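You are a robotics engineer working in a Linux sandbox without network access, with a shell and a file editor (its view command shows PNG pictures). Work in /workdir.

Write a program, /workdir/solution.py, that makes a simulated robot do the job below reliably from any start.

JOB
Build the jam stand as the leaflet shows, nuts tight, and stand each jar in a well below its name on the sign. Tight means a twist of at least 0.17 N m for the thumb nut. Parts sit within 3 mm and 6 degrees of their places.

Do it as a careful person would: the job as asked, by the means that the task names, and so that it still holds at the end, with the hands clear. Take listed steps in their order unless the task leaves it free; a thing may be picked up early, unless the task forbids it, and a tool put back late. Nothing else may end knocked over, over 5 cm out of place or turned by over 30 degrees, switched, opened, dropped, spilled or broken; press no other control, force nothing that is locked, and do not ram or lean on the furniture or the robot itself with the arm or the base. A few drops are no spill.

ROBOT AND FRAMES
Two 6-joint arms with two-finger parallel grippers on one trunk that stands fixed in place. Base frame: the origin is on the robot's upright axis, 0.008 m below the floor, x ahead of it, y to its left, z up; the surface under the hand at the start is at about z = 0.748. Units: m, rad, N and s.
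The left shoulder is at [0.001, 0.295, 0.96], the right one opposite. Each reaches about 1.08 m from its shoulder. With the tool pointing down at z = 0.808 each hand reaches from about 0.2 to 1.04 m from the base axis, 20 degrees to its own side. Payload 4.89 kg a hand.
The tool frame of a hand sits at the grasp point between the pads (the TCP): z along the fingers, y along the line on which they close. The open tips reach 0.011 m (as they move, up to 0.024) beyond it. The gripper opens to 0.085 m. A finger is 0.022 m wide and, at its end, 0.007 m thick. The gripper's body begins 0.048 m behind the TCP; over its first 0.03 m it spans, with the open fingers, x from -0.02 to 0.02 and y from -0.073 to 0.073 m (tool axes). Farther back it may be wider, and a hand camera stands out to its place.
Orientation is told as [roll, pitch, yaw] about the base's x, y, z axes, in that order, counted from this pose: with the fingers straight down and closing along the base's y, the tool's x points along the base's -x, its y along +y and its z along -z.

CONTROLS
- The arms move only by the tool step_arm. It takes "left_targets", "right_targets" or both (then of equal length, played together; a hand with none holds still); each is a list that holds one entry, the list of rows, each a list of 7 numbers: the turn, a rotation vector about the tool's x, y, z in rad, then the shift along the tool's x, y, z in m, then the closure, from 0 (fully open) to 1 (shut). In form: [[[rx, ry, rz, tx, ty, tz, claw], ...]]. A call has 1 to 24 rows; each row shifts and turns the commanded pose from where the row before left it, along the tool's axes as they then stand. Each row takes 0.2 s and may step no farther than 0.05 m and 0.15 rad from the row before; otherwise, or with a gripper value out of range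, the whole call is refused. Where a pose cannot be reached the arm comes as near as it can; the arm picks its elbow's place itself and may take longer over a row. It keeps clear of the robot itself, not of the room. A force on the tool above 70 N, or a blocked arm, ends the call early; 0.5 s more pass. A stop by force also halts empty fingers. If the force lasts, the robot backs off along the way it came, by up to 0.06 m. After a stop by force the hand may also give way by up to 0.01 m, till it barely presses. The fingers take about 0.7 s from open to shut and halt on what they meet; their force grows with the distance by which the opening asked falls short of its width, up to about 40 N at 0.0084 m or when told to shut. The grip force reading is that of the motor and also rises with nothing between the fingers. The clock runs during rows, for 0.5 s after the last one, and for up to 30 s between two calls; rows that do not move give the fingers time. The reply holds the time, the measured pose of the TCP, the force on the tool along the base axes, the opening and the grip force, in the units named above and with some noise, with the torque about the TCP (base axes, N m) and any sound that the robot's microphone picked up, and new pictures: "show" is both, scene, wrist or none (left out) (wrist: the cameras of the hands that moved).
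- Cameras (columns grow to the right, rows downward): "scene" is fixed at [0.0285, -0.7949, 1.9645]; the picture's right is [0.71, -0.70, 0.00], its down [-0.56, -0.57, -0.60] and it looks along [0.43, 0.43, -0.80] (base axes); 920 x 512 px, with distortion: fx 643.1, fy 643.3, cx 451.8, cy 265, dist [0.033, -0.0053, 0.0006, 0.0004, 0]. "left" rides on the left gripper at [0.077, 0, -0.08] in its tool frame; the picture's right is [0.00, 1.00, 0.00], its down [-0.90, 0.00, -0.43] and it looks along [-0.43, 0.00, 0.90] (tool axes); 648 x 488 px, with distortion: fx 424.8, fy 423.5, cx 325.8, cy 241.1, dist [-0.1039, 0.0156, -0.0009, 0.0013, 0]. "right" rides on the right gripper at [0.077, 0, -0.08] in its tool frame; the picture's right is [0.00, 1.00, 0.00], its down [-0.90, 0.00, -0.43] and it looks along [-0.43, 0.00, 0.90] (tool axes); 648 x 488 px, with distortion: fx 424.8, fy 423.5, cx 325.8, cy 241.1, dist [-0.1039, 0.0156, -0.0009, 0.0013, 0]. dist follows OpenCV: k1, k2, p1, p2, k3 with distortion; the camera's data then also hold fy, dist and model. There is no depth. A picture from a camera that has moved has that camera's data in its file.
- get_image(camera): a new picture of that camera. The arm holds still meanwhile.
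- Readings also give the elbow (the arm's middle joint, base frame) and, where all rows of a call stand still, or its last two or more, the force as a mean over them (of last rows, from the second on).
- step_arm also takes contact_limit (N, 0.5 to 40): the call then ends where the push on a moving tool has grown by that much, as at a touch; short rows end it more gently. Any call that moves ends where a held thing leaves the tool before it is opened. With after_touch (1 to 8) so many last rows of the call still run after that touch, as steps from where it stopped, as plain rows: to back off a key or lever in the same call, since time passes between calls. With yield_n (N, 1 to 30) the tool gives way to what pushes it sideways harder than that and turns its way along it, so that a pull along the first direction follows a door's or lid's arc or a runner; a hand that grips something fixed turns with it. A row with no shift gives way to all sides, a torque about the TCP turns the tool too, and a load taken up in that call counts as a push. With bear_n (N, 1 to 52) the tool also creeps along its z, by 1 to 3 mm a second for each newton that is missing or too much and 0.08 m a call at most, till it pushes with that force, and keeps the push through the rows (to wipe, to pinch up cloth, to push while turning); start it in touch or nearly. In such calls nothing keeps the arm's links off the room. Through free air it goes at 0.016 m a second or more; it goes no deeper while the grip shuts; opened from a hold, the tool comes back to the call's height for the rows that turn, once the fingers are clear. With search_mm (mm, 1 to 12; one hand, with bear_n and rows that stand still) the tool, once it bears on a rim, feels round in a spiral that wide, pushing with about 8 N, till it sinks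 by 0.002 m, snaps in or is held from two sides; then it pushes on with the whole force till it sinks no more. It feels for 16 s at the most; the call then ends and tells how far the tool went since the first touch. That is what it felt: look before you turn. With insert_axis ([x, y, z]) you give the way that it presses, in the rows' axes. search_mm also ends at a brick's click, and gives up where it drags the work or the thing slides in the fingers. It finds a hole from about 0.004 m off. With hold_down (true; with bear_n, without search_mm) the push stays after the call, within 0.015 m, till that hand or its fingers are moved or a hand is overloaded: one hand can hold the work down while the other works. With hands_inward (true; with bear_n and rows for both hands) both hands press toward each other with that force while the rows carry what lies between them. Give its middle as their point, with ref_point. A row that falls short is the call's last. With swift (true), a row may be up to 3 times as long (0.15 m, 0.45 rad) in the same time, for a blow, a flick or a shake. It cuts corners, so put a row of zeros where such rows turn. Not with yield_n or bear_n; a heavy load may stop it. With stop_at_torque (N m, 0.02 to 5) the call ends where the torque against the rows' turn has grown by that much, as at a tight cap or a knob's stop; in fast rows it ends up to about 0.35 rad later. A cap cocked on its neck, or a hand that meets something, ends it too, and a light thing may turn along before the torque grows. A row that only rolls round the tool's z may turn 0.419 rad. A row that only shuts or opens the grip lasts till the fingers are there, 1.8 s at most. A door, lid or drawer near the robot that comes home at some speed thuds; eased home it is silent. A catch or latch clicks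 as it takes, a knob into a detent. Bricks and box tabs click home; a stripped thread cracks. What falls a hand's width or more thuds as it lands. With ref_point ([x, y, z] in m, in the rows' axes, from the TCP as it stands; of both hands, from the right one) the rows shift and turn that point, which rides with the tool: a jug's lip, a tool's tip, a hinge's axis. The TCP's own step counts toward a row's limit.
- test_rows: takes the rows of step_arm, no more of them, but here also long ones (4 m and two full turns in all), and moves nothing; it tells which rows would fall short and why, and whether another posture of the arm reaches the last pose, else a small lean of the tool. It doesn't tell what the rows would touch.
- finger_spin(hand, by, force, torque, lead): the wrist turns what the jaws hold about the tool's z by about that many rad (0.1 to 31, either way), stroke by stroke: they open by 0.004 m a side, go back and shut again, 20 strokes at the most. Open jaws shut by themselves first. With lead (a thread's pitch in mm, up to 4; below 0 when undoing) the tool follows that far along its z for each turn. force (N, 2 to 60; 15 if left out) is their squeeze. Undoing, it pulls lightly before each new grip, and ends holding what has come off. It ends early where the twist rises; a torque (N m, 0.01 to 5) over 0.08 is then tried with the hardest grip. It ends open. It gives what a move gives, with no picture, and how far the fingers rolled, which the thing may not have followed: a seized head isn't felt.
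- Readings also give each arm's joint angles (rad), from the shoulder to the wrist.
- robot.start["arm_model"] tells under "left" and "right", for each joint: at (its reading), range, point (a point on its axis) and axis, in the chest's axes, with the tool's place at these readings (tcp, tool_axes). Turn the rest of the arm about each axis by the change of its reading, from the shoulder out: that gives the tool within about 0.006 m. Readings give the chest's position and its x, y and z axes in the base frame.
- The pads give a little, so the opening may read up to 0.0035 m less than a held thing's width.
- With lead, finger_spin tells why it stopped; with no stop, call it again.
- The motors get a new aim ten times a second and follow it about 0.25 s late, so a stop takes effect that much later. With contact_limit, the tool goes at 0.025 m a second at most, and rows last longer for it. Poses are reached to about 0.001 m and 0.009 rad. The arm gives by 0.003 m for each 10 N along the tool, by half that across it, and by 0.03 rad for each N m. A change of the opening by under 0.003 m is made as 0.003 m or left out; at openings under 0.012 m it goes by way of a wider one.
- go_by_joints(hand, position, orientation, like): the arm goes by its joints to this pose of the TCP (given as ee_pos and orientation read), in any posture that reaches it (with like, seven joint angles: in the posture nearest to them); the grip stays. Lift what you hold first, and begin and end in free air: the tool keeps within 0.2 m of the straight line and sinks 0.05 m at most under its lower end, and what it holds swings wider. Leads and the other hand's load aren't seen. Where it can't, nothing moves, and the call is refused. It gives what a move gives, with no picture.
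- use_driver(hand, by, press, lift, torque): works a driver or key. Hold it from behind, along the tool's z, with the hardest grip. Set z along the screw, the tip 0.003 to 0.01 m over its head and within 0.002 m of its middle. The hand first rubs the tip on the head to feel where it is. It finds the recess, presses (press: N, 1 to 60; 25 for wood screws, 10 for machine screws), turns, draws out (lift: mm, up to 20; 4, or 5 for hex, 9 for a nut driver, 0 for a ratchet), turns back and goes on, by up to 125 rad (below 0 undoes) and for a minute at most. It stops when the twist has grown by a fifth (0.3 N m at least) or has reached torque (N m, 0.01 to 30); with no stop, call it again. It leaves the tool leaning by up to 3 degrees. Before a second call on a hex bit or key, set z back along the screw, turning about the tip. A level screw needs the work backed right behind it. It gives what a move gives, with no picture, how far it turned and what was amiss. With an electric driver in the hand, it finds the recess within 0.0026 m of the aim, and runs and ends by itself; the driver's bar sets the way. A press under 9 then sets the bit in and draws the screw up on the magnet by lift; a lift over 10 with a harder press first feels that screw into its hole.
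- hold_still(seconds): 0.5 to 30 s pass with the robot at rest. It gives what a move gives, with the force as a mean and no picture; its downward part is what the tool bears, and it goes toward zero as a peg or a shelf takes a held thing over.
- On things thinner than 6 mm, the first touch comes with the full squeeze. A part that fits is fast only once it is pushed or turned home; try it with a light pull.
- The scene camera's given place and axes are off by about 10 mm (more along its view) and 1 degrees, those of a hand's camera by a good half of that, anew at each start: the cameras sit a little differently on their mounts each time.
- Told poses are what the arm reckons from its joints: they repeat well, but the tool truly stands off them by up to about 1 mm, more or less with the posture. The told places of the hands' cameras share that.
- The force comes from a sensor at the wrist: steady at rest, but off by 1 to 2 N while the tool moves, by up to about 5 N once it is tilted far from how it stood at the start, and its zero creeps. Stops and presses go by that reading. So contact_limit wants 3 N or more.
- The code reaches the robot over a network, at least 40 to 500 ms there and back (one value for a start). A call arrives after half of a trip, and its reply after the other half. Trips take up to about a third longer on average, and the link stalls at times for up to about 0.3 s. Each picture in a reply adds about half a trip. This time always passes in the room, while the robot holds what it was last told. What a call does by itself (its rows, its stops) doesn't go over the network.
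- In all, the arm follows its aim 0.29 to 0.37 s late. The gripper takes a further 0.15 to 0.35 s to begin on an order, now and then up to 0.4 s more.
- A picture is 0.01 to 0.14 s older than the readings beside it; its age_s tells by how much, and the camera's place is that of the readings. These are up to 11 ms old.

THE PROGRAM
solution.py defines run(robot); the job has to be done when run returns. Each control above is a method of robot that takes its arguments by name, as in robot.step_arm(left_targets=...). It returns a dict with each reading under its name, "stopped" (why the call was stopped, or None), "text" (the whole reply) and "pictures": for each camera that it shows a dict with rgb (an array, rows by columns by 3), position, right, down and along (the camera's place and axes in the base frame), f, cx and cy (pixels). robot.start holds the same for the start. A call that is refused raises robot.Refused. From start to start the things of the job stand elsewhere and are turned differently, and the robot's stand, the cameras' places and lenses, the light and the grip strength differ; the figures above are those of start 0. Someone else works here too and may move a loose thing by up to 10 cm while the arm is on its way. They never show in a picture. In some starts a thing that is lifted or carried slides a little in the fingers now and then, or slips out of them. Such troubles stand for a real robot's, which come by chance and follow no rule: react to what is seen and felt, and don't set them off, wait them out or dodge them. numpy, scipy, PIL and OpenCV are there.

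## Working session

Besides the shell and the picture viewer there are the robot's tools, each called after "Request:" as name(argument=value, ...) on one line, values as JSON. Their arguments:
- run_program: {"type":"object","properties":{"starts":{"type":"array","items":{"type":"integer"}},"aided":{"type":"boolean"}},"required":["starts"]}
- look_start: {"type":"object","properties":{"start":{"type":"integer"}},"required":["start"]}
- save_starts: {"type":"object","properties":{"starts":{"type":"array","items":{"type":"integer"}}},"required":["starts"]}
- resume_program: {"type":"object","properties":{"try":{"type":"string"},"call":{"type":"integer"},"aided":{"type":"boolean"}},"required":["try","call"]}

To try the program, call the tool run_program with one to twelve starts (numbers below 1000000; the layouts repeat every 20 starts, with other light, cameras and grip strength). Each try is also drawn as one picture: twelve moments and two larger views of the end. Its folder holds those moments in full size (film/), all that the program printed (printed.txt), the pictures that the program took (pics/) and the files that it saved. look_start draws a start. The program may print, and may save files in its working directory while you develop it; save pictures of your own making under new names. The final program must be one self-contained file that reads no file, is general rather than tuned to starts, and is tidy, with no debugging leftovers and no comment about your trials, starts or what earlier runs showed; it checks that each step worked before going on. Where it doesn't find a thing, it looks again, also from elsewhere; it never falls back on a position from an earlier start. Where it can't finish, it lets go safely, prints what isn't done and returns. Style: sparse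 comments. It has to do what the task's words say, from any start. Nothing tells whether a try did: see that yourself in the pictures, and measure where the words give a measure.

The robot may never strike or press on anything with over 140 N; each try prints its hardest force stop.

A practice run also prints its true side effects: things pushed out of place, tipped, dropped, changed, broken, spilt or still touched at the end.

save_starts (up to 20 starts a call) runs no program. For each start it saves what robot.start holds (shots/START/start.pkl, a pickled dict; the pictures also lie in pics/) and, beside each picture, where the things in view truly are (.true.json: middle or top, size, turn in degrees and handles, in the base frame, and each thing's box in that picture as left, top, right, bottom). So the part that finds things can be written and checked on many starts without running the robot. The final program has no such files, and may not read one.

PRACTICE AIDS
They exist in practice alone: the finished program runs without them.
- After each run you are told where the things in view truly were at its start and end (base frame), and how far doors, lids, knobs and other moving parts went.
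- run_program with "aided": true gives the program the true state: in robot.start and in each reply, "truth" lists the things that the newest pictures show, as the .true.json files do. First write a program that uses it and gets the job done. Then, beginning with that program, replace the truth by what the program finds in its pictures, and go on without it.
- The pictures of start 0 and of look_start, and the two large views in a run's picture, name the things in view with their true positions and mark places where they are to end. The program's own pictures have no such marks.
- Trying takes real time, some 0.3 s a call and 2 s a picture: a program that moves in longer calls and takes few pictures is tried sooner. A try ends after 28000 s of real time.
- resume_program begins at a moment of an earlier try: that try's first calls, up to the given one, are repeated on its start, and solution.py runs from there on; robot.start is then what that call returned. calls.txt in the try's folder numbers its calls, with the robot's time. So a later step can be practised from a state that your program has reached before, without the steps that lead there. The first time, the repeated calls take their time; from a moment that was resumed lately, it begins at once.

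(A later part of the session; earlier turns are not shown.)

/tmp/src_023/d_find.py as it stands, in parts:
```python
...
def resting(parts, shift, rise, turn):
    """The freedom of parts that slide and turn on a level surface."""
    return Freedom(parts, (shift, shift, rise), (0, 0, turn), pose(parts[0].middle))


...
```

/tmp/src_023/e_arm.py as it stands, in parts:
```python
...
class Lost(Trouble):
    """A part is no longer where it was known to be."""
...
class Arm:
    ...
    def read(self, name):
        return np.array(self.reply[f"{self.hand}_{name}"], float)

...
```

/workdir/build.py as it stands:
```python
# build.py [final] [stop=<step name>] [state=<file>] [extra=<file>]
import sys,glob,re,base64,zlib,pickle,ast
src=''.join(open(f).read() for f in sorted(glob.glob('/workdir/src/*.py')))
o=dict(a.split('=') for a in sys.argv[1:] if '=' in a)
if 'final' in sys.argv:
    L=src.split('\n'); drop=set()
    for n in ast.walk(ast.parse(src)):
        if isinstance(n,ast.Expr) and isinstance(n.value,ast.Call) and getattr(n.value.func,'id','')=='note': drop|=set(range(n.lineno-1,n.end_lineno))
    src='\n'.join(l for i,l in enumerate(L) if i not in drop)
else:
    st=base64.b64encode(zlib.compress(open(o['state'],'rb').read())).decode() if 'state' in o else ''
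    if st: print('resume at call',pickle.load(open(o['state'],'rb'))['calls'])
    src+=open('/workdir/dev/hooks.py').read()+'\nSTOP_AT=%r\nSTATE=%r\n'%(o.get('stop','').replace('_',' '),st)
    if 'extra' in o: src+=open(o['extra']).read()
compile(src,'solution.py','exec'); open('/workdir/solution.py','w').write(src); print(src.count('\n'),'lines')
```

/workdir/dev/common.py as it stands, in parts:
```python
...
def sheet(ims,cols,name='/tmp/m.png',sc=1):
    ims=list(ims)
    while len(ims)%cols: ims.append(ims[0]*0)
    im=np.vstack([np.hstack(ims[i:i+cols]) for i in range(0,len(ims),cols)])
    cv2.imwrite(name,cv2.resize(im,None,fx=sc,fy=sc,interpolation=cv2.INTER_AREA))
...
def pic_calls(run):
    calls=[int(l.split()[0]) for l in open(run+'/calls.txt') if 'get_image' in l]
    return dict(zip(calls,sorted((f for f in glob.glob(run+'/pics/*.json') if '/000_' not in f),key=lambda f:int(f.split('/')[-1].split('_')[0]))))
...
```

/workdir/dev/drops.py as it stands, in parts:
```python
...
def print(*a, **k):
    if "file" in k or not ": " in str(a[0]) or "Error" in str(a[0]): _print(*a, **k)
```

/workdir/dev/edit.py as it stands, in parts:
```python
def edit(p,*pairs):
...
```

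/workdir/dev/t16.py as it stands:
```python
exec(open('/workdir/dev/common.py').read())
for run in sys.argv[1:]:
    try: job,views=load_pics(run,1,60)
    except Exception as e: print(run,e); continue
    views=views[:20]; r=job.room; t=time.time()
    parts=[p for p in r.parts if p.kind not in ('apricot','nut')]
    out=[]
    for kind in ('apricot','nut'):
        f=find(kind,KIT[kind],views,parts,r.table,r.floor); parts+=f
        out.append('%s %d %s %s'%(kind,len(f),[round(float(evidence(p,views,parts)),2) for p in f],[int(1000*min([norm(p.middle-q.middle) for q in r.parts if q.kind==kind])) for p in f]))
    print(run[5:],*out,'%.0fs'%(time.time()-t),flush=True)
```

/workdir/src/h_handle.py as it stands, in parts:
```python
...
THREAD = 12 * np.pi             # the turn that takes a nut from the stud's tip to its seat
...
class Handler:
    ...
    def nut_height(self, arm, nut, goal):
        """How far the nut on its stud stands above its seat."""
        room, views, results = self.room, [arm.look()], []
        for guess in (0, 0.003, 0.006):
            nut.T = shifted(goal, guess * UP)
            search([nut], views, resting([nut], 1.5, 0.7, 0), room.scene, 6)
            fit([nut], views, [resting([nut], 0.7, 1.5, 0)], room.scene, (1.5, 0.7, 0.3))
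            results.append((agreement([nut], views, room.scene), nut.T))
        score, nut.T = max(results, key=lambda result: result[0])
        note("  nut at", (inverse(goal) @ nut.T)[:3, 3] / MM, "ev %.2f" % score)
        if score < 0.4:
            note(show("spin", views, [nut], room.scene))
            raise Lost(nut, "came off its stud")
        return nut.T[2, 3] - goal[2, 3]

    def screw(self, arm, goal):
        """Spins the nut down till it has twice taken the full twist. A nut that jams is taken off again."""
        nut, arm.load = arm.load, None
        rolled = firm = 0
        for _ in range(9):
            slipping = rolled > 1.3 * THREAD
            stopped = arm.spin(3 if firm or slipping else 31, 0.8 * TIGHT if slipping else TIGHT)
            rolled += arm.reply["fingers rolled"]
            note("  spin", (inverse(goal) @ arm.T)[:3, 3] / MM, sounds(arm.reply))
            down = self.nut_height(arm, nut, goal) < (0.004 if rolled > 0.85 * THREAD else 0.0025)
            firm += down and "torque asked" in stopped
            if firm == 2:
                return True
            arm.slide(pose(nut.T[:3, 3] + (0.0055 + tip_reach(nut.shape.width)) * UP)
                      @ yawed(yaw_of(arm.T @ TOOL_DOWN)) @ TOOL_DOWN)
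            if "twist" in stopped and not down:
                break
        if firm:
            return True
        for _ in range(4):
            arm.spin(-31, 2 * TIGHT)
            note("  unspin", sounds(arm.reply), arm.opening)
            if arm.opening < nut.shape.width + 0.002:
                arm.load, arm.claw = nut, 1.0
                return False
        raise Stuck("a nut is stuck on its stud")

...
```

```bash
cd /workdir && python - <<'E'
from dev.edit import edit
edit('src/h_handle.py',('[resting([nut], 0.7, 1.5, 0)], room.scene, (1.5, 0.7, 0.3))','[resting([nut], 5, 5, 0)], room.scene, (1, 0.5, 0.3, 0.1))'),
('(0.004 if rolled > 0.85 * THREAD else 0.0025)','(0.004 if rolled > 0.85 * THREAD else 0.0028)'))
E
python dev/t17.py runs/023_*; (python dev/t16.py runs/023_* runs/020_* > /tmp/a.txt & python dev/t16.py runs/021_* runs/022_* > /tmp/b.txt; wait; cat /tmp/a.txt /tmp/b.txt | grep -vc "apricot 2.*nut 4"; cat /tmp/a.txt /tmp/b.txt | awk '{print $NF}' | sort | uniq -c); cat dev/drops.py; cat dev/dl.py
```

```text
136 [0.84 0.84 0.87 0.87 0.87 0.89 0.89 0.89 0.89 0.9 ] [-0.88 -0.81 -0.79 -0.74 -0.65  0.24  1.09  1.13  1.15  1.51  1.66]
0
     27 3s
      5 4s

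# ---- dev: let go of the load somewhere on its way
_drop = []; _dropped = {}
_rng = np.random.default_rng(int(_time.time() * 1000) % 2 ** 31)
_low = Room.low_route
def _low_route(self, arm, goal):
    poses = _low(self, arm, goal); part = arm.load
    if poses and len(poses) > 8 and _dropped.get(id(part), 0) < MAX_DROPS and _rng.random() < DROP.get(part.kind, 0):
        _dropped[id(part)] = _dropped.get(id(part), 0) + 1
        _drop[:] = [int(_rng.integers(len(poses))), max(0, 1 - (arm.opening + 0.007) / OPEN)]
        note("DROP", part.kind, _drop[0], len(poses))
    else:
        _dropped[id(part)] = MAX_DROPS
    return poses
Room.low_route = _low_route
def _step_arm(self, **kw):
    f = _Robot.__getattr__(self, "step_arm")
    if not _drop: return f(**kw)
    key = "left_targets" if "left_targets" in kw else "right_targets"; rows = kw[key][0]
    if _drop[0] >= len(rows):
        _drop[0] -= len(rows); r = f(**kw)
        if r["stopped"]: _drop.clear()
        return r
    k, claw = _drop; _drop.clear()
    f(**{key: [rows[:k] + [row[:6] + [claw] for row in rows[k:k + 2]]]})
    return dict(f(**{key: [[[0] * 6 + [1]] * 3]}), stopped="let go")
_Robot.step_arm = _step_arm
_steps = Job.steps
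Job.steps = lambda self: [s for s in _steps(self) if not any(w in s[0] for w in SKIP)]
if QUICK_NUTS:
    def _screw(self, arm, goal):
        arm.load = None; arm.spin(9, TIGHT); return True
    Handler.screw = _screw
    _seated = Room.seated
    def _seat(self, part, place, views):
        if part.kind != "nut": return _seated(self, part, place, views)
        part.T = shifted(place, 0.005 * UP); return True
    Room.seated = _seat
_complete = Job.complete
def _go_on(self, name, kind, place):
    try: _complete(self, name, kind, place)
    except Stuck:
        if not SHAPES[kind].round: raise
        r = self.room; note("GIVEN UP", name)
        for p in [p for p in r.loose if p.kind == kind and p.strayed]: r.loose.remove(p); r.racks.append(p)
        KIT[kind] = sum(p.kind == kind for p in r.parts)
Job.complete = _go_on
_print = print
def print(*a, **k):
    if "file" in k or not ": " in str(a[0]) or "Error" in str(a[0]): _print(*a, **k)
# condensed log: drops and what followed
import sys,re
for run in sys.argv[1:]:
    out=[]; last=None
    for l in open(run+'/log.txt'):
        l=' '.join(l.split()); w=l.split()
        if l.startswith('--') and not re.search(r'\d call',l): 
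            if len(out)>1 and not any(o[0] in 'D!G' for o in out[mark:]): del out[mark:]
            mark=len(out); out.append('\n'+''.join(x[:3] for x in w[1:-4])+'@'+w[-3])
        elif l.startswith('DROP'): out.append('D%s/%s'%(w[2],w[3]))
        elif l.startswith('=='): out.append('(%s %s%s%s)'%(w[1][:3],w[2][0],round(float(w[4])),'R'*('relay' in l)+'H'*('handover' in l)))
        elif l.startswith('found'):
            v=[float(x) for x in re.findall(r'-?\d+\.?\d*',l)]; out.append('F%d[%.2f %.2f %.3f up%.1f ev%.1f]'%(v[0],v[1],v[2],v[3],v[6],v[7]))
        elif l.startswith('!!'):
            m=l[l.find(' the ')+5:] if ' the ' in l else 'unseen'
            if 'slipped' in m and out[-1][0]=='D': continue
            out.append('!'+m[:42])
        elif l.startswith('GIVEN'): out.append('GIVEN UP')
        elif l.startswith('Traceback'): out.append('!CRASH')
    if len(out)>1 and not any(o[0] in 'D!G' for o in out[mark:]): del out[mark:]
    print('###',run,' '.join(o for i,o in enumerate(out) if o not in out[max(0,i-1):i]))
```

```bash
cd /workdir && (echo 'MAX_DROPS=1; QUICK_NUTS=0; DROP=dict(cheek=0.4,rail=0.9,shelf=0.5,sign=0.9,nut=0.5); SKIP=("right nut","upper left nut","jar")'; cat dev/drops.py; cat <<'E'
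_nh = Handler.nut_height; _n = [0]
def _nut_height(self, arm, nut, goal):
    h = _nh(self, arm, nut, goal); _n[0] += 1
    if _n[0] == 2: raise Lost(nut, "came off its stud")
    return h
Handler.nut_height = _nut_height
E
) > /tmp/extra.py && python build.py extra=/tmp/extra.py
```

```text
2276 lines
```

Request:
run_program(starts=[100,1,10,14,19,8])

```text
start 100: the program ran to its end; ended at 1663 s after 550 calls; force stops 0; side effects: none; picture: runs/024_start100/film.png
truly, at the start (base frame, m): stand plinth middle [0.731, -0.107, 0.744], turned -80.0 degrees; stepped cheek middle [0.74, -0.422, 0.807], turned -123.0 degrees; stepped cheek middle [0.77, -0.377, 0.807], turned -123.0 degrees; cross rail middle [0.474, -0.068, 0.752], turned -91.0 degrees; jam sign middle [0.514, -0.068, 0.782], turned -91.0 degrees; jar shelf middle [0.702, 0.13, 0.741], turned -3.0 degrees; jar shelf middle [0.76, 0.363, 0.741], turned 106.0 degrees; gooseberry jar middle [0.479, -0.32, 0.758], turned 98.0 degrees; apricot jar middle [0.517, -0.57, 0.758], turned 154.0 degrees; strawberry jar middle [0.5, -0.399, 0.758], turned -168.0 degrees; blackberry jar middle [0.575, -0.343, 0.758], turned 24.0 degrees; blackberry jar middle [0.622, -0.581, 0.758], turned -113.0 degrees; strawberry jar middle [0.579, -0.421, 0.758], turned -55.0 degrees; apricot jar middle [0.858, -0.535, 0.758], turned 174.0 degrees; gooseberry jar middle [0.729, -0.569, 0.758], turned 174.0 degrees; thumb nut middle [0.505, 0.402, 0.742], turned 73.0 degrees
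truly, at the end (base frame, m): stand plinth middle [0.732, -0.107, 0.744], turned -80.0 degrees; stepped cheek middle [0.754, -0.235, 0.81], turned -80.0 degrees; stepped cheek middle [0.708, 0.021, 0.81], turned -80.0 degrees; cross rail middle [0.656, -0.12, 0.778], turned -80.0 degrees; jam sign middle [0.806, -0.094, 0.893], turned -80.0 degrees; jar shelf middle [0.678, -0.116, 0.799], turned -80.0 degrees; jar shelf middle [0.752, -0.102, 0.849], turned 100.0 degrees; gooseberry jar middle [0.479, -0.32, 0.758], turned 98.0 degrees; apricot jar middle [0.517, -0.57, 0.758], turned 154.0 degrees; strawberry jar middle [0.5, -0.399, 0.758], turned -168.0 degrees; blackberry jar middle [0.575, -0.343, 0.758], turned 24.0 degrees; blackberry jar middle [0.622, -0.581, 0.758], turned -113.0 degrees; strawberry jar middle [0.579, -0.421, 0.758], turned -55.0 degrees; apricot jar middle [0.858, -0.535, 0.758], turned 174.0 degrees; gooseberry jar middle [0.729, -0.569, 0.758], turned 174.0 degrees; thumb nut middle [0.505, 0.402, 0.742], turned 73.0 degrees
The stand is built and stocked.

start 1: the program ran to its end; ended at 1965 s after 701 calls; force stops 0; side effects: none; picture: runs/024_start1/film.png
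truly, at the start (base frame, m): stand plinth middle [0.822, -0.193, 0.76], turned -105.0 degrees; stepped cheek middle [0.792, -0.49, 0.822], turned -84.0 degrees; stepped cheek middle [0.786, -0.437, 0.822], turned -84.0 degrees; cross rail middle [0.597, -0.135, 0.768], turned -108.0 degrees; jam sign middle [0.635, -0.147, 0.797], turned -108.0 degrees; jar shelf middle [0.794, 0.058, 0.757], turned -8.0 degrees; jar shelf middle [0.806, 0.143, 0.757], turned -6.0 degrees; gooseberry jar middle [0.564, -0.405, 0.774], turned -100.0 degrees; apricot jar middle [0.575, -0.615, 0.774], turned 117.0 degrees; strawberry jar middle [0.554, -0.533, 0.774], turned 30.0 degrees; blackberry jar middle [0.638, -0.339, 0.774], turned -10.0 degrees; blackberry jar middle [0.644, -0.452, 0.774], turned -79.0 degrees; strawberry jar middle [0.734, -0.695, 0.774], turned 51.0 degrees; apricot jar middle [0.732, -0.608, 0.774], turned -6.0 degrees; gooseberry jar middle [0.967, -0.585, 0.774], turned 41.0 degrees; thumb nut middle [0.607, 0.082, 0.758], turned -130.0 degrees
truly, at the end (base frame, m): stand plinth middle [0.822, -0.193, 0.76], turned -105.0 degrees; stepped cheek middle [0.788, -0.318, 0.825], turned -105.0 degrees; stepped cheek middle [0.856, -0.067, 0.825], turned -105.0 degrees; cross rail middle [0.749, -0.172, 0.794], turned -105.0 degrees; jam sign middle [0.195, 0.129, 0.05], turned -35.0 degrees; jar shelf middle [0.769, -0.177, 0.815], turned 75.0 degrees; jar shelf middle [0.842, -0.199, 0.865], turned 75.0 degrees; gooseberry jar middle [0.564, -0.405, 0.774], turned -100.0 degrees; apricot jar middle [0.575, -0.615, 0.774], turned 117.0 degrees; strawberry jar middle [0.554, -0.533, 0.774], turned 30.0 degrees; blackberry jar middle [0.638, -0.339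, 0.774], turned -10.0 degrees; blackberry jar middle [0.644, -0.452, 0.774], turned -79.0 degrees; strawberry jar middle [0.734, -0.695, 0.774], turned 51.0 degrees; apricot jar middle [0.732, -0.608, 0.774], turned -6.0 degrees; gooseberry jar middle [0.967, -0.585, 0.774], turned 41.0 degrees; thumb nut middle [0.803, -0.053, 0.83], turned -175.0 degrees

start 10: the program ran to its end; ended at 2181 s after 762 calls; force stops 0; side effects: none; picture: runs/024_start10/film.png
truly, at the start (base frame, m): stand plinth middle [0.819, 0.174, 0.742], turned -90.0 degrees; stepped cheek middle [0.948, -0.116, 0.804], turned -75.0 degrees; stepped cheek middle [0.934, -0.064, 0.804], turned -75.0 degrees; cross rail middle [0.612, 0.154, 0.75], turned -79.0 degrees; jam sign middle [0.652, 0.161, 0.779], turned -79.0 degrees; jar shelf middle [0.716, 0.4, 0.739], turned 6.0 degrees; jar shelf middle [0.738, 0.48, 0.739], turned 6.0 degrees; gooseberry jar middle [0.648, -0.104, 0.756], turned -175.0 degrees; apricot jar middle [0.705, -0.18, 0.756], turned -80.0 degrees; strawberry jar middle [0.678, -0.254, 0.756], turned 167.0 degrees; blackberry jar middle [0.645, -0.035, 0.756], turned -14.0 degrees; blackberry jar middle [0.829, -0.277, 0.756], turned 100.0 degrees; strawberry jar middle [0.729, -0.074, 0.756], turned 121.0 degrees; apricot jar middle [0.985, -0.198, 0.756], turned -102.0 degrees; gooseberry jar middle [0.904, -0.313, 0.756], turned -85.0 degrees; thumb nut middle [0.641, 0.596, 0.74], turned 58.0 degrees
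truly, at the end (base frame, m): stand plinth middle [0.819, 0.174, 0.742], turned -91.0 degrees; stepped cheek middle [0.818, 0.044, 0.807], turned -91.0 degrees; stepped cheek middle [0.821, 0.304, 0.807], turned -91.0 degrees; cross rail middle [0.743, 0.175, 0.776], turned -91.0 degrees; jam sign middle [0.896, 0.174, 0.89], turned -91.0 degrees; jar shelf middle [0.765, 0.175, 0.797], turned -91.0 degrees; jar shelf middle [0.84, 0.174, 0.847], turned -91.0 degrees; gooseberry jar middle [0.648, -0.104, 0.756], turned -175.0 degrees; apricot jar middle [0.705, -0.18, 0.756], turned -80.0 degrees; strawberry jar middle [0.678, -0.254, 0.756], turned 167.0 degrees; blackberry jar middle [0.645, -0.035, 0.756], turned -14.0 degrees; strawberry jar middle [0.729, -0.074, 0.756], turned 121.0 degrees; apricot jar middle [0.985, -0.198, 0.756], turned -102.0 degrees; gooseberry jar middle [0.904, -0.313, 0.756], turned -85.0 degrees; thumb nut middle [0.641, 0.596, 0.74], turned 58.0 degrees; thumb nut middle [0.663, 0.649, 0.74], turned 13.0 degrees
The stand is built and stocked.

start 14: the program ran to its end; ended at 1338 s after 477 calls; force stops 0; side effects: none; picture: runs/024_start14/film.png
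truly, at the start (base frame, m): stand plinth middle [0.854, -0.034, 0.75], turned -95.0 degrees; stepped cheek middle [0.918, -0.343, 0.812], turned -83.0 degrees; stepped cheek middle [0.912, -0.289, 0.812], turned -83.0 degrees; cross rail middle [0.656, -0.041, 0.758], turned -93.0 degrees; jam sign middle [0.696, -0.043, 0.787], turned -93.0 degrees; jar shelf middle [0.809, 0.231, 0.747], turned 17.0 degrees; jar shelf middle [0.875, 0.48, 0.747], turned 3.0 degrees; gooseberry jar middle [0.702, -0.365, 0.764], turned -178.0 degrees; apricot jar middle [0.853, -0.507, 0.764], turned -77.0 degrees; strawberry jar middle [0.611, -0.422, 0.764], turned 139.0 degrees; blackberry jar middle [0.673, -0.537, 0.764], turned 128.0 degrees; blackberry jar middle [0.731, -0.281, 0.764], turned 44.0 degrees; strawberry jar middle [0.764, -0.531, 0.764], turned -20.0 degrees; apricot jar middle [0.773, -0.407, 0.764], turned 48.0 degrees; gooseberry jar middle [0.946, -0.479, 0.764], turned 118.0 degrees; thumb nut middle [0.601, 0.301, 0.748], turned 117.0 degrees
truly, at the end (base frame, m): stand plinth middle [0.854, -0.034, 0.75], turned -95.0 degrees; stepped cheek middle [0.841, -0.163, 0.815], turned -95.0 degrees; stepped cheek middle [0.866, 0.095, 0.815], turned -95.0 degrees; cross rail middle [0.778, -0.027, 0.784], turned -95.0 degrees; jam sign middle [0.929, -0.041, 0.898], turned -95.0 degrees; jar shelf middle [0.799, -0.029, 0.805], turned -96.0 degrees; jar shelf middle [0.874, -0.036, 0.855], turned -96.0 degrees; gooseberry jar middle [0.702, -0.365, 0.764], turned -178.0 degrees; apricot jar middle [0.853, -0.507, 0.764], turned -77.0 degrees; strawberry jar middle [0.611, -0.422, 0.764], turned 139.0 degrees; blackberry jar middle [0.673, -0.537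, 0.764], turned 128.0 degrees; blackberry jar middle [0.731, -0.281, 0.764], turned 44.0 degrees; strawberry jar middle [0.764, -0.531, 0.764], turned -20.0 degrees; apricot jar middle [0.773, -0.407, 0.764], turned 48.0 degrees; gooseberry jar middle [0.946, -0.479, 0.764], turned 118.0 degrees; thumb nut middle [0.601, 0.301, 0.748], turned 117.0 degrees
The stand is built and stocked.

start 19: the program ran to its end; ended at 2179 s after 980 calls; force stops 0; side effects: none; picture: runs/024_start19/film.png
truly, at the start (base frame, m): stand plinth middle [0.704, -0.089, 0.758], turned -106.0 degrees; stepped cheek middle [0.633, -0.359, 0.821], turned -102.0 degrees; stepped cheek middle [0.644, -0.307, 0.821], turned -102.0 degrees; cross rail middle [0.492, -0.04, 0.766], turned -103.0 degrees; jam sign middle [0.531, -0.049, 0.796], turned -103.0 degrees; jar shelf middle [0.682, 0.134, 0.755], turned -7.0 degrees; jar shelf middle [0.714, 0.238, 0.755], turned -7.0 degrees; gooseberry jar middle [0.515, -0.472, 0.772], turned 79.0 degrees; apricot jar middle [0.597, -0.566, 0.772], turned -92.0 degrees; strawberry jar middle [0.447, -0.428, 0.772], turned -99.0 degrees; blackberry jar middle [0.467, -0.266, 0.772], turned -47.0 degrees; blackberry jar middle [0.656, -0.489, 0.772], turned -12.0 degrees; strawberry jar middle [0.486, -0.351, 0.772], turned -56.0 degrees; apricot jar middle [0.84, -0.511, 0.772], turned -116.0 degrees; gooseberry jar middle [0.827, -0.373, 0.772], turned 6.0 degrees; thumb nut middle [0.771, 0.38, 0.756], turned 99.0 degrees
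truly, at the end (base frame, m): stand plinth middle [0.704, -0.089, 0.758], turned -106.0 degrees; stepped cheek middle [0.669, -0.214, 0.824], turned -106.0 degrees; stepped cheek middle [0.742, 0.036, 0.824], turned -106.0 degrees; cross rail middle [0.628, -0.067, 0.8], turned -104.0 degrees; jam sign middle [0.529, -0.049, 0.796], turned -103.0 degrees; jar shelf middle [0.682, 0.134, 0.755], turned -7.0 degrees; jar shelf middle [0.652, 0.24, 0.755], turned 165.0 degrees; gooseberry jar middle [0.515, -0.472, 0.772], turned 79.0 degrees; apricot jar middle [0.597, -0.566, 0.772], turned -92.0 degrees; strawberry jar middle [0.447, -0.428, 0.772], turned -99.0 degrees; blackberry jar middle [0.467, -0.266, 0.772], turned -47.0 degrees; blackberry jar middle [0.656, -0.489, 0.772], turned -12.0 degrees; strawberry jar middle [0.486, -0.351, 0.772], turned -56.0 degrees; apricot jar middle [0.84, -0.511, 0.772], turned -116.0 degrees; gooseberry jar middle [0.827, -0.373, 0.772], turned 6.0 degrees; thumb nut middle [0.771, 0.38, 0.756], turned 99.0 degrees

start 8: the program ran to its end; ended at 1396 s after 519 calls; force stops 0; side effects: none; picture: runs/024_start8/film.png
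truly, at the start (base frame, m): stand plinth middle [0.736, 0.155, 0.755], turned -80.0 degrees; stepped cheek middle [0.807, -0.1, 0.817], turned -80.0 degrees; stepped cheek middle [0.798, -0.047, 0.817], turned -80.0 degrees; cross rail middle [0.52, 0.13, 0.762], turned -82.0 degrees; jam sign middle [0.559, 0.135, 0.792], turned -82.0 degrees; jar shelf middle [0.637, 0.38, 0.751], turned 8.0 degrees; jar shelf middle [0.654, 0.467, 0.751], turned 7.0 degrees; gooseberry jar middle [0.646, -0.189, 0.768], turned 2.0 degrees; apricot jar middle [0.978, -0.088, 0.768], turned -32.0 degrees; strawberry jar middle [0.586, -0.236, 0.768], turned -158.0 degrees; blackberry jar middle [0.662, -0.066, 0.768], turned 15.0 degrees; blackberry jar middle [0.582, -0.08, 0.768], turned -53.0 degrees; strawberry jar middle [0.953, -0.243, 0.768], turned -56.0 degrees; apricot jar middle [0.804, -0.225, 0.768], turned -82.0 degrees; gooseberry jar middle [0.773, -0.317, 0.768], turned 35.0 degrees; thumb nut middle [0.527, 0.665, 0.752], turned -176.0 degrees
truly, at the end (base frame, m): stand plinth middle [0.736, 0.155, 0.755], turned -80.0 degrees; stepped cheek middle [0.759, 0.027, 0.82], turned -80.0 degrees; stepped cheek middle [0.713, 0.283, 0.82], turned -80.0 degrees; cross rail middle [0.66, 0.142, 0.788], turned -80.0 degrees; jam sign middle [0.811, 0.168, 0.903], turned -80.0 degrees; jar shelf middle [0.681, 0.146, 0.809], turned -80.0 degrees; jar shelf middle [0.756, 0.159, 0.859], turned -79.0 degrees; gooseberry jar middle [0.646, -0.189, 0.768], turned 2.0 degrees; apricot jar middle [0.978, -0.088, 0.768], turned -32.0 degrees; strawberry jar middle [0.586, -0.236, 0.768], turned -158.0 degrees; blackberry jar middle [0.662, -0.066, 0.768], turned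 15.0 degrees; blackberry jar middle [0.582, -0.08, 0.768], turned -53.0 degrees; strawberry jar middle [0.953, -0.243, 0.768], turned -56.0 degrees; apricot jar middle [0.804, -0.225, 0.768], turned -82.0 degrees; gooseberry jar middle [0.773, -0.317, 0.768], turned 35.0 degrees; thumb nut middle [0.527, 0.665, 0.752], turned -176.0 degrees
The stand is built and stocked.
```

```bash
cd /workdir && python dev/dl.py runs/024_* | cut -c1-900
```

```text
### runs/024_start1 
rigche@89 (che r0) D9/17 F118[0.79 -0.39 0.817 up1.0 ev1.0] (che r0) 
rai@154 (rai r17) D8/21 F184[0.62 -0.14 0.767 up-0.0 ev0.9] (sig r36R) D2/10 F213[0.64 -0.15 0.797 up1.0 ev0.9] (sig r36R) D0/9 (rai l35H) 
lowlefnut@342 (nut r10) D0/25 F371[0.61 0.08 0.758 up1.0 ev1.0] (nut r10) !nut came off its stud F426[0.80 -0.05 0.830 up1.0 ev1.0] (nut r17) 
uppshe@438 (she r1) D6/39 F467[0.79 0.12 0.757 up1.0 ev1.0] (she r1) D15/41 F497[0.76 0.07 0.757 up1.0 ev1.0] (she r0) 
sig@542 !unseen
### runs/024_start10 
lefche@51 (che l6) D8/32 !left arm was stopped on its way !cheek slipped out of the fingers F80[0.88 0.29 0.758 up0.0 ev1.0] (che l73H) (che l0) 
rai@209 (rai r17) D17/20 F239[0.75 0.18 0.798 up0.7 ev1.0] (rai l4) !rail or something beside it was in the fin F262[0.75 0.18 0.797 up0.7 ev1.0] (rai l4) !rail or something beside it was in the fin F285[0.75 0.18 0.798 up0.7 ev1.0] (rai l4) !rail or something beside it was in the fin F308[0.75 0.18 0.797 up0.7 ev1.0] (rai l4) !rail or something beside it was in the fin F331[0.75 0.18 0.797 up0.7 ev1.0] (rai l4) D2/34 F359[0.74 0.17 0.788 up0.7 ev0.9] (rai l16) D6/35 F387[0.73 0.18 0.774 up1.0 ev0.9] (rai r1) !sign has been moved F411[0.65 0.16 0.779 up1.0 ev0.7] (rai r1) 
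lowshe@457 (she l16) D1/33 F487[0.71 0.40 0.739 up1.0 ev1.0] (she l19) 
lowlefnut@531 (nut l10) !nut came off its stud F587[0.77 0.30 0.813 up1.0 ev1.0] (nut l15)
### runs/024_start100 
rigche@93 (che r0) D0/19 F122[0.72 -0.41 0.807 up1.0 ev1.0] (che r0) D12/19 F150[0.72 -0.24 0.760 up-0.0 ev1.0] (che l46H) 
lowlefnut@297 (nut r10) !nut came off its stud F351[0.65 0.01 0.815 up1.0 ev0.8] (nut r17) 
uppshe@376 (she l1) !shelf was not between the fingers F402[0.71 0.43 0.742 up1.0 ev1.0] (she l1) 
sig@452 (sig r1) D10/29 F482[0.56 -0.10 0.746 up0.2 ev1.0] (sig l55H) !sign cannot be made out in the left hand
### runs/024_start14 
rai@133 (rai r17) D19/22 F162[0.78 -0.02 0.796 up1.0 ev1.0] (rai r1) D7/9 
lowlefnut@232 (nut l10) D19/24 F261[0.75 0.12 0.748 up1.0 ev1.0] (nut l18) D12/16 F289[0.80 0.11 0.820 up1.0 ev0.9] (nut l17) !nut came off its stud F340[0.81 0.10 0.821 up1.0 ev1.0] (nut l16) 
sig@395 (sig r6) D13/26 F425[0.81 -0.06 0.862 up1.0 ev0.7] (sig r6)
### runs/024_start19 
lefche@50 (che r1) D9/31 !right arm was stopped on its way !cheek does not go into its place 
rai@261 (rai r17) D18/21 
lowshe@282 (she l1) !shelf does not go into its place
### runs/024_start8 
rai@124 (rai r17) D12/23 F161[0.55 0.13 0.772 up1.0 ev0.9] (sig r2R) D6/11 F192[0.58 0.16 0.787 up1.0 ev0.7] (rai r11) 
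lowshe@244 (she l1) D24/31 F275[0.68 0.21 0.814 up1.0 ev1.0] (she l2) D3/13 F304[0.68 0.21 0.814 up1.0 ev1.0] (she l2) 
lowlefnut@348 (nut l10) !nut came off its stud F402[0.66 0.27 0.826 up1.0 ev0.9] (nut l16)
```

```bash
cd /workdir && grep -v "^     \.\|stand \[\|held at" runs/024_start19/log.txt | sed -n '/^-- left cheek/,/^-- lower shelf/p' | cut -c1-170 | grep -v "^right_\|^left_\|^chest\|joints allow"; echo; grep -v "^     \.\|stand \[\|held at" runs/024_start1/log.txt | sed -n '/^-- rail 213/,/^-- lower shelf/p' | cut -c1-170; awk '$1>=218 && $1<=230' runs/024_start1/trace.txt | cut -c1-260
```

```text
-- left cheek call 50 cpu 33
== cheek right cost 1.0 tilt -16 [14.31  0.   90.48]  t 128.4
pick cheek right evidence 1.00 [ 0.53  0.35 -0.34]
  closed 0.012 [-0.1  -0.5  -0.1   0.02 -0.06  0.03] 38.7
DROP cheek 9 31
.6889, -0.1988, 0.8878]
!! left cheek the right arm was stopped on its way
  gauge 3 slid [ -5.16  -0.24 -28.42] [0.08 1.22 0.06] ev [0.33 0.3  0.3  0.46 0.52 0.54 0.55] 0.91
  gauge 3 slid [ 1.81 -1.94 -1.59] [-0.65 -1.28  0.74] ev [0.52 0.51 0.53 0.52 0.38 0.39] 0.88
  gauge 3 slid [ 3.27 -0.38  0.24] [-0.29 -1.71 -0.05] ev [0.68 0.69 0.69 0.67 0.55 0.56] 0.87
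!! left cheek the cheek does not go into its place
  gauge 3 slid [ 1.68 -0.43  0.14] [-0.5  -1.22 -0.44] ev [0.69 0.66 0.65 0.64 0.52 0.49] 0.91
  gauge 3 slid [ 1.09 -1.22 -0.53] [-0.97 -0.56 -0.7 ] ev [0.9] 0.87
  placed [-0.03  0.34 -0.02] ev 1.00 1.00
-- right cheek call 225 cpu 40
== cheek right cost 0.1 tilt 0 [18.    0.   88.39]  t 506.4
pick cheek right evidence 1.00 [ 0.52  0.45 -0.03]
  closed 0.012 [-0.4  -0.3  -0.3   0.02 -0.05  0.03] 39.4
  gauge 3 slid [-0.34 -1.07  0.25] [-0.29  0.17 -0.2 ] ev [0.95] 0.85
  placed [-0.37  0.4  -0.01] ev 0.95 0.95
-- rail call 261 cpu 41
== rail right cost 16.9 tilt 8 [ 1.86  0.   42.68]  t 574.1
pick rail right evidence 0.98 [-0.05 -1.47  0.04]
  closed 0.0081 [-0.5  -0.1  -0.5  -0.03 -0.14  0.04] 38.9
DROP rail 18 21
!! rail the rail slipped out of the fingers
  placed [ 0.09 -0.28  0.03] ev 0.68 0.68
-- lower shelf call 282 cpu 43

-- rail 213 call 213 cpu 94
== sign right cost 35.9 tilt 0 [ 0.    0.   73.39] relay t 555.9
pick sign right evidence 1.00 [-0.21  0.61 -0.05]
  closed 0.008 [ 0.1   0.2   0.4  -0.07 -0.07  0.03] 40.7
DROP sign 0 9
!! rail the sign slipped out of the fingers
-- rail 234 call 234 cpu 117
== rail left cost 35.0 tilt 0 [80.   21.54 13.  ] handover t 381.3
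pick rail left evidence 1.00 [-3.01  3.03 -0.17]
  closed 0.0259 [ 0.4   0.    1.3   0.02  0.04 -0.04] 40.5
  handover slid [ 1.07 -0.51  0.87] [0.9  0.19 0.12] 0.9355
  closed 0.008 [-1.2   0.3  -0.5   0.14 -0.11  0.04] 41.2
  gauge 3 slid [-2.11 -0.02 -0.34] [-0.08 -0.21  0.08] ev [0.95] 0.83
  placed [-0.   -0.17  0.07] ev 0.98 0.98
-- lower shelf call 299 cpu 132
218 step_arm right 596.1 {'right_targets': 5} [0.6343, -0.1481, 0.8775] [0.0, 0.002, 1.216] [-0.1, 0.3, 0.3] [-0.05, -0.02, 0.03] 0.0161 
219 step_arm right 600.2 {'right_targets': 16, 'contact_limit': 6} [0.6344, -0.1483, 0.8281] [0.0, 0.002, 1.216] [-0.2, 0.5, 0.3] [-0.08, -0.04, 0.04] 0.0161 
220 step_arm right 602.0 {'right_targets': 2} [0.6345, -0.1483, 0.8281] [-0.001, 0.002, 1.216] [0.1, 0.2, 0.4] [-0.07, -0.07, 0.03] 0.008 
221 step_arm right 605.0 {'right_targets': 10, 'contact_limit': 15} [0.6343, -0.1481, 0.8529] [0.0, 0.002, 1.216] [0.2, 0.2, -1.3] [-0.04, 0.01, 0.01] 0.008 
222 step_arm right 607.2 {'right_targets': 2} [0.6343, -0.1478, 0.878] [0.0, 0.002, 1.216] [-0.1, 0.0, -0.4] [-0.01, -0.01, 0.0] 0.015 heard: thud
223 step_arm right 609.1 {'right_targets': 3} [0.6343, -0.1478, 0.878] [0.0, 0.002, 1.216] [-0.1, -0.1, -0.5] [0.0, -0.01, 0.0] 0.0 
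224 step_arm right 610.9 {'right_targets': 2} [0.6343, -0.1478, 0.878] [0.0, 0.002, 1.216] [0.0, 0.0, -0.6] [0.0, 0.0, 0.01] 0.008 
225 step_arm right 613.8 {'right_targets': 10} [0.6341, -0.1481, 0.9479] [0.0, 0.002, 1.216] [-0.5, 0.5, -0.2] [-0.09, -0.08, 0.01] 0.008 
226 step_arm right 617.5 {'right_targets': 13} [0.6236, -0.1522, 1.1153] [0.002, 0.307, 0.345] [0.4, 0.2, 0.1] [-0.01, 0.05, 0.02] 0.008 
227 step_arm right 620.0 {'right_targets': 2} [0.6237, -0.1522, 1.1152] [0.002, 0.307, 0.345] [0.1, 0.4, 0.2] [-0.04, 0.02, 0.04] 0.0847 
229 step_arm right 624.7 {'right_targets': 17} [0.6654, -0.3233, 1.0646] [-0.002, -0.215, 1.743] [-0.7, 0.5, -0.4] [-0.07, -0.08, 0.01] 0.0847 
```

```bash
cd /workdir && awk '$1>=241 && $1<=248' runs/024_start10/trace.txt | cut -c1-230;  awk '$1>=333 && $1<=340' runs/024_start10/trace.txt | cut -c1-200; grep -A2 "found 239\|found 331" runs/024_start10/log.txt | cut -c1-150; grep -A3 "found 239\|found 331" runs/024_start10/log.txt | grep pick; cat > /tmp/q3.py <<'E'
exec(open('/workdir/dev/common.py').read())
ims=[]
for run,calls in (('runs/024_start10',(233,237,244)),('runs/024_start19',(276,279,281))):
    pc=pic_calls(run)
    for c in calls:
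        k=min(pc,key=lambda x:abs(x-c)); ims.append(cv2.imread(pc[k][:-4]+'png')[::-1,::-1]); print(k)
sheet(ims,3,sc=0.7)
E
python /tmp/q3.py
```

```text
241 step_arm left 576.5 {'left_targets': 13} [0.7749, 0.1817, 0.8663] [0.827, 0.291, 1.871] [-1.2, -1.2, -1.0] [-0.04, -0.15, -0.06] 0.0155 
243 step_arm left 578.8 {'left_targets': 5} [0.7778, 0.1812, 0.8521] [0.827, 0.291, 1.871] [-2.0, -1.4, -1.4] [-0.05, -0.19, -0.03] 0.0155 
244 step_arm left 581.4 {'left_targets': 13, 'contact_limit': 6} [0.772, 0.1812, 0.8296] [0.827, 0.291, 1.871] [-1.2, -1.4, -1.3] [-0.08, -0.07, -0.07] 0.0155 stopped in row 10 (left hand): the force on the tool changed by as much
245 step_arm left 584.4 {'left_targets': 11} [0.7701, 0.1817, 0.9001] [0.827, 0.291, 1.871] [-1.6, -1.7, -1.6] [-0.03, -0.14, -0.1] 0.0155 
246 step_arm left 589.7 {'left_targets': 22} [0.7382, 0.1804, 1.0972] [-0.002, 0.309, -0.351] [-1.3, -0.9, -1.2] [0.11, -0.13, -0.12] 0.0155 
247 step_arm left 591.9 {'left_targets': 2} [0.7382, 0.1804, 1.0971] [-0.002, 0.309, -0.351] [-1.6, -0.3, -0.9] [0.02, -0.2, -0.09] 0.085 
333 step_arm left 842.3 {'left_targets': 13} [0.7793, 0.1808, 0.868] [0.808, 0.3, 1.865] [-1.2, -1.5, -1.4] [-0.04, -0.11, -0.1] 0.0158 
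335 step_arm left 844.6 {'left_targets': 5} [0.7824, 0.1809, 0.8534] [0.81, 0.3, 1.866] [-1.3, -1.5, -1.7] [-0.06, -0.09, -0.08] 0.0158 
336 step_arm left 848.0 {'left_targets': 13, 'contact_limit': 6} [0.768, 0.1816, 0.8172] [0.808, 0.301, 1.866] [-0.8, -1.0, -1.7] [-0.1, -0.04, -0.07] 0.0158 
337 step_arm left 849.6 {'left_targets': 2} [0.7679, 0.1815, 0.8174] [0.81, 0.3, 1.866] [-0.7, -1.3, 0.7] [-0.12, -0.07, -0.02] 0.0079 
338 step_arm left 852.4 {'left_targets': 10, 'contact_limit': 15} [0.768, 0.1814, 0.8419] [0.808, 0.301, 1.866] [-1.4, -0.8, -2.8] [-0.16, -0.04, -0.03] 0.0079 
339 step_arm left 855.0 {'left_targets': 4} [0.7602, 0.176, 0.8866] [0.747, 0.359, 1.764] [-1.3, -1.8, -1.8] [0.0, -0.09, -0.12] 0.0151 
340 step_arm left 856.8 {'left_targets': 3} [0.7602, 0.176, 0.8866] [0.747, 0.359, 1.764] [-0.9, -1.8, -1.7] [0.01, -0.06, -0.14] 0.0 
  found 239 rail [0.749, 0.176, 0.798] [-0.    0.71  0.71] 0.97
-- rail 239 call 239 cpu 70
== rail left cost 4.3 tilt 24 [ 5.45  0.   40.76]  t 562.0
--
  found 331 rail [0.749, 0.176, 0.797] [0.   0.69 0.72] 0.96
-- rail 331 call 331 cpu 125
== rail left cost 3.6 tilt 24 [ 5.45  0.   40.76]  t 827.6
pick rail left evidence 0.91 [-0.23  0.   -0.26]
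pick rail left evidence 1.00 [-0.58  0.27 -0.05]
233
237
242
276
278
280
```

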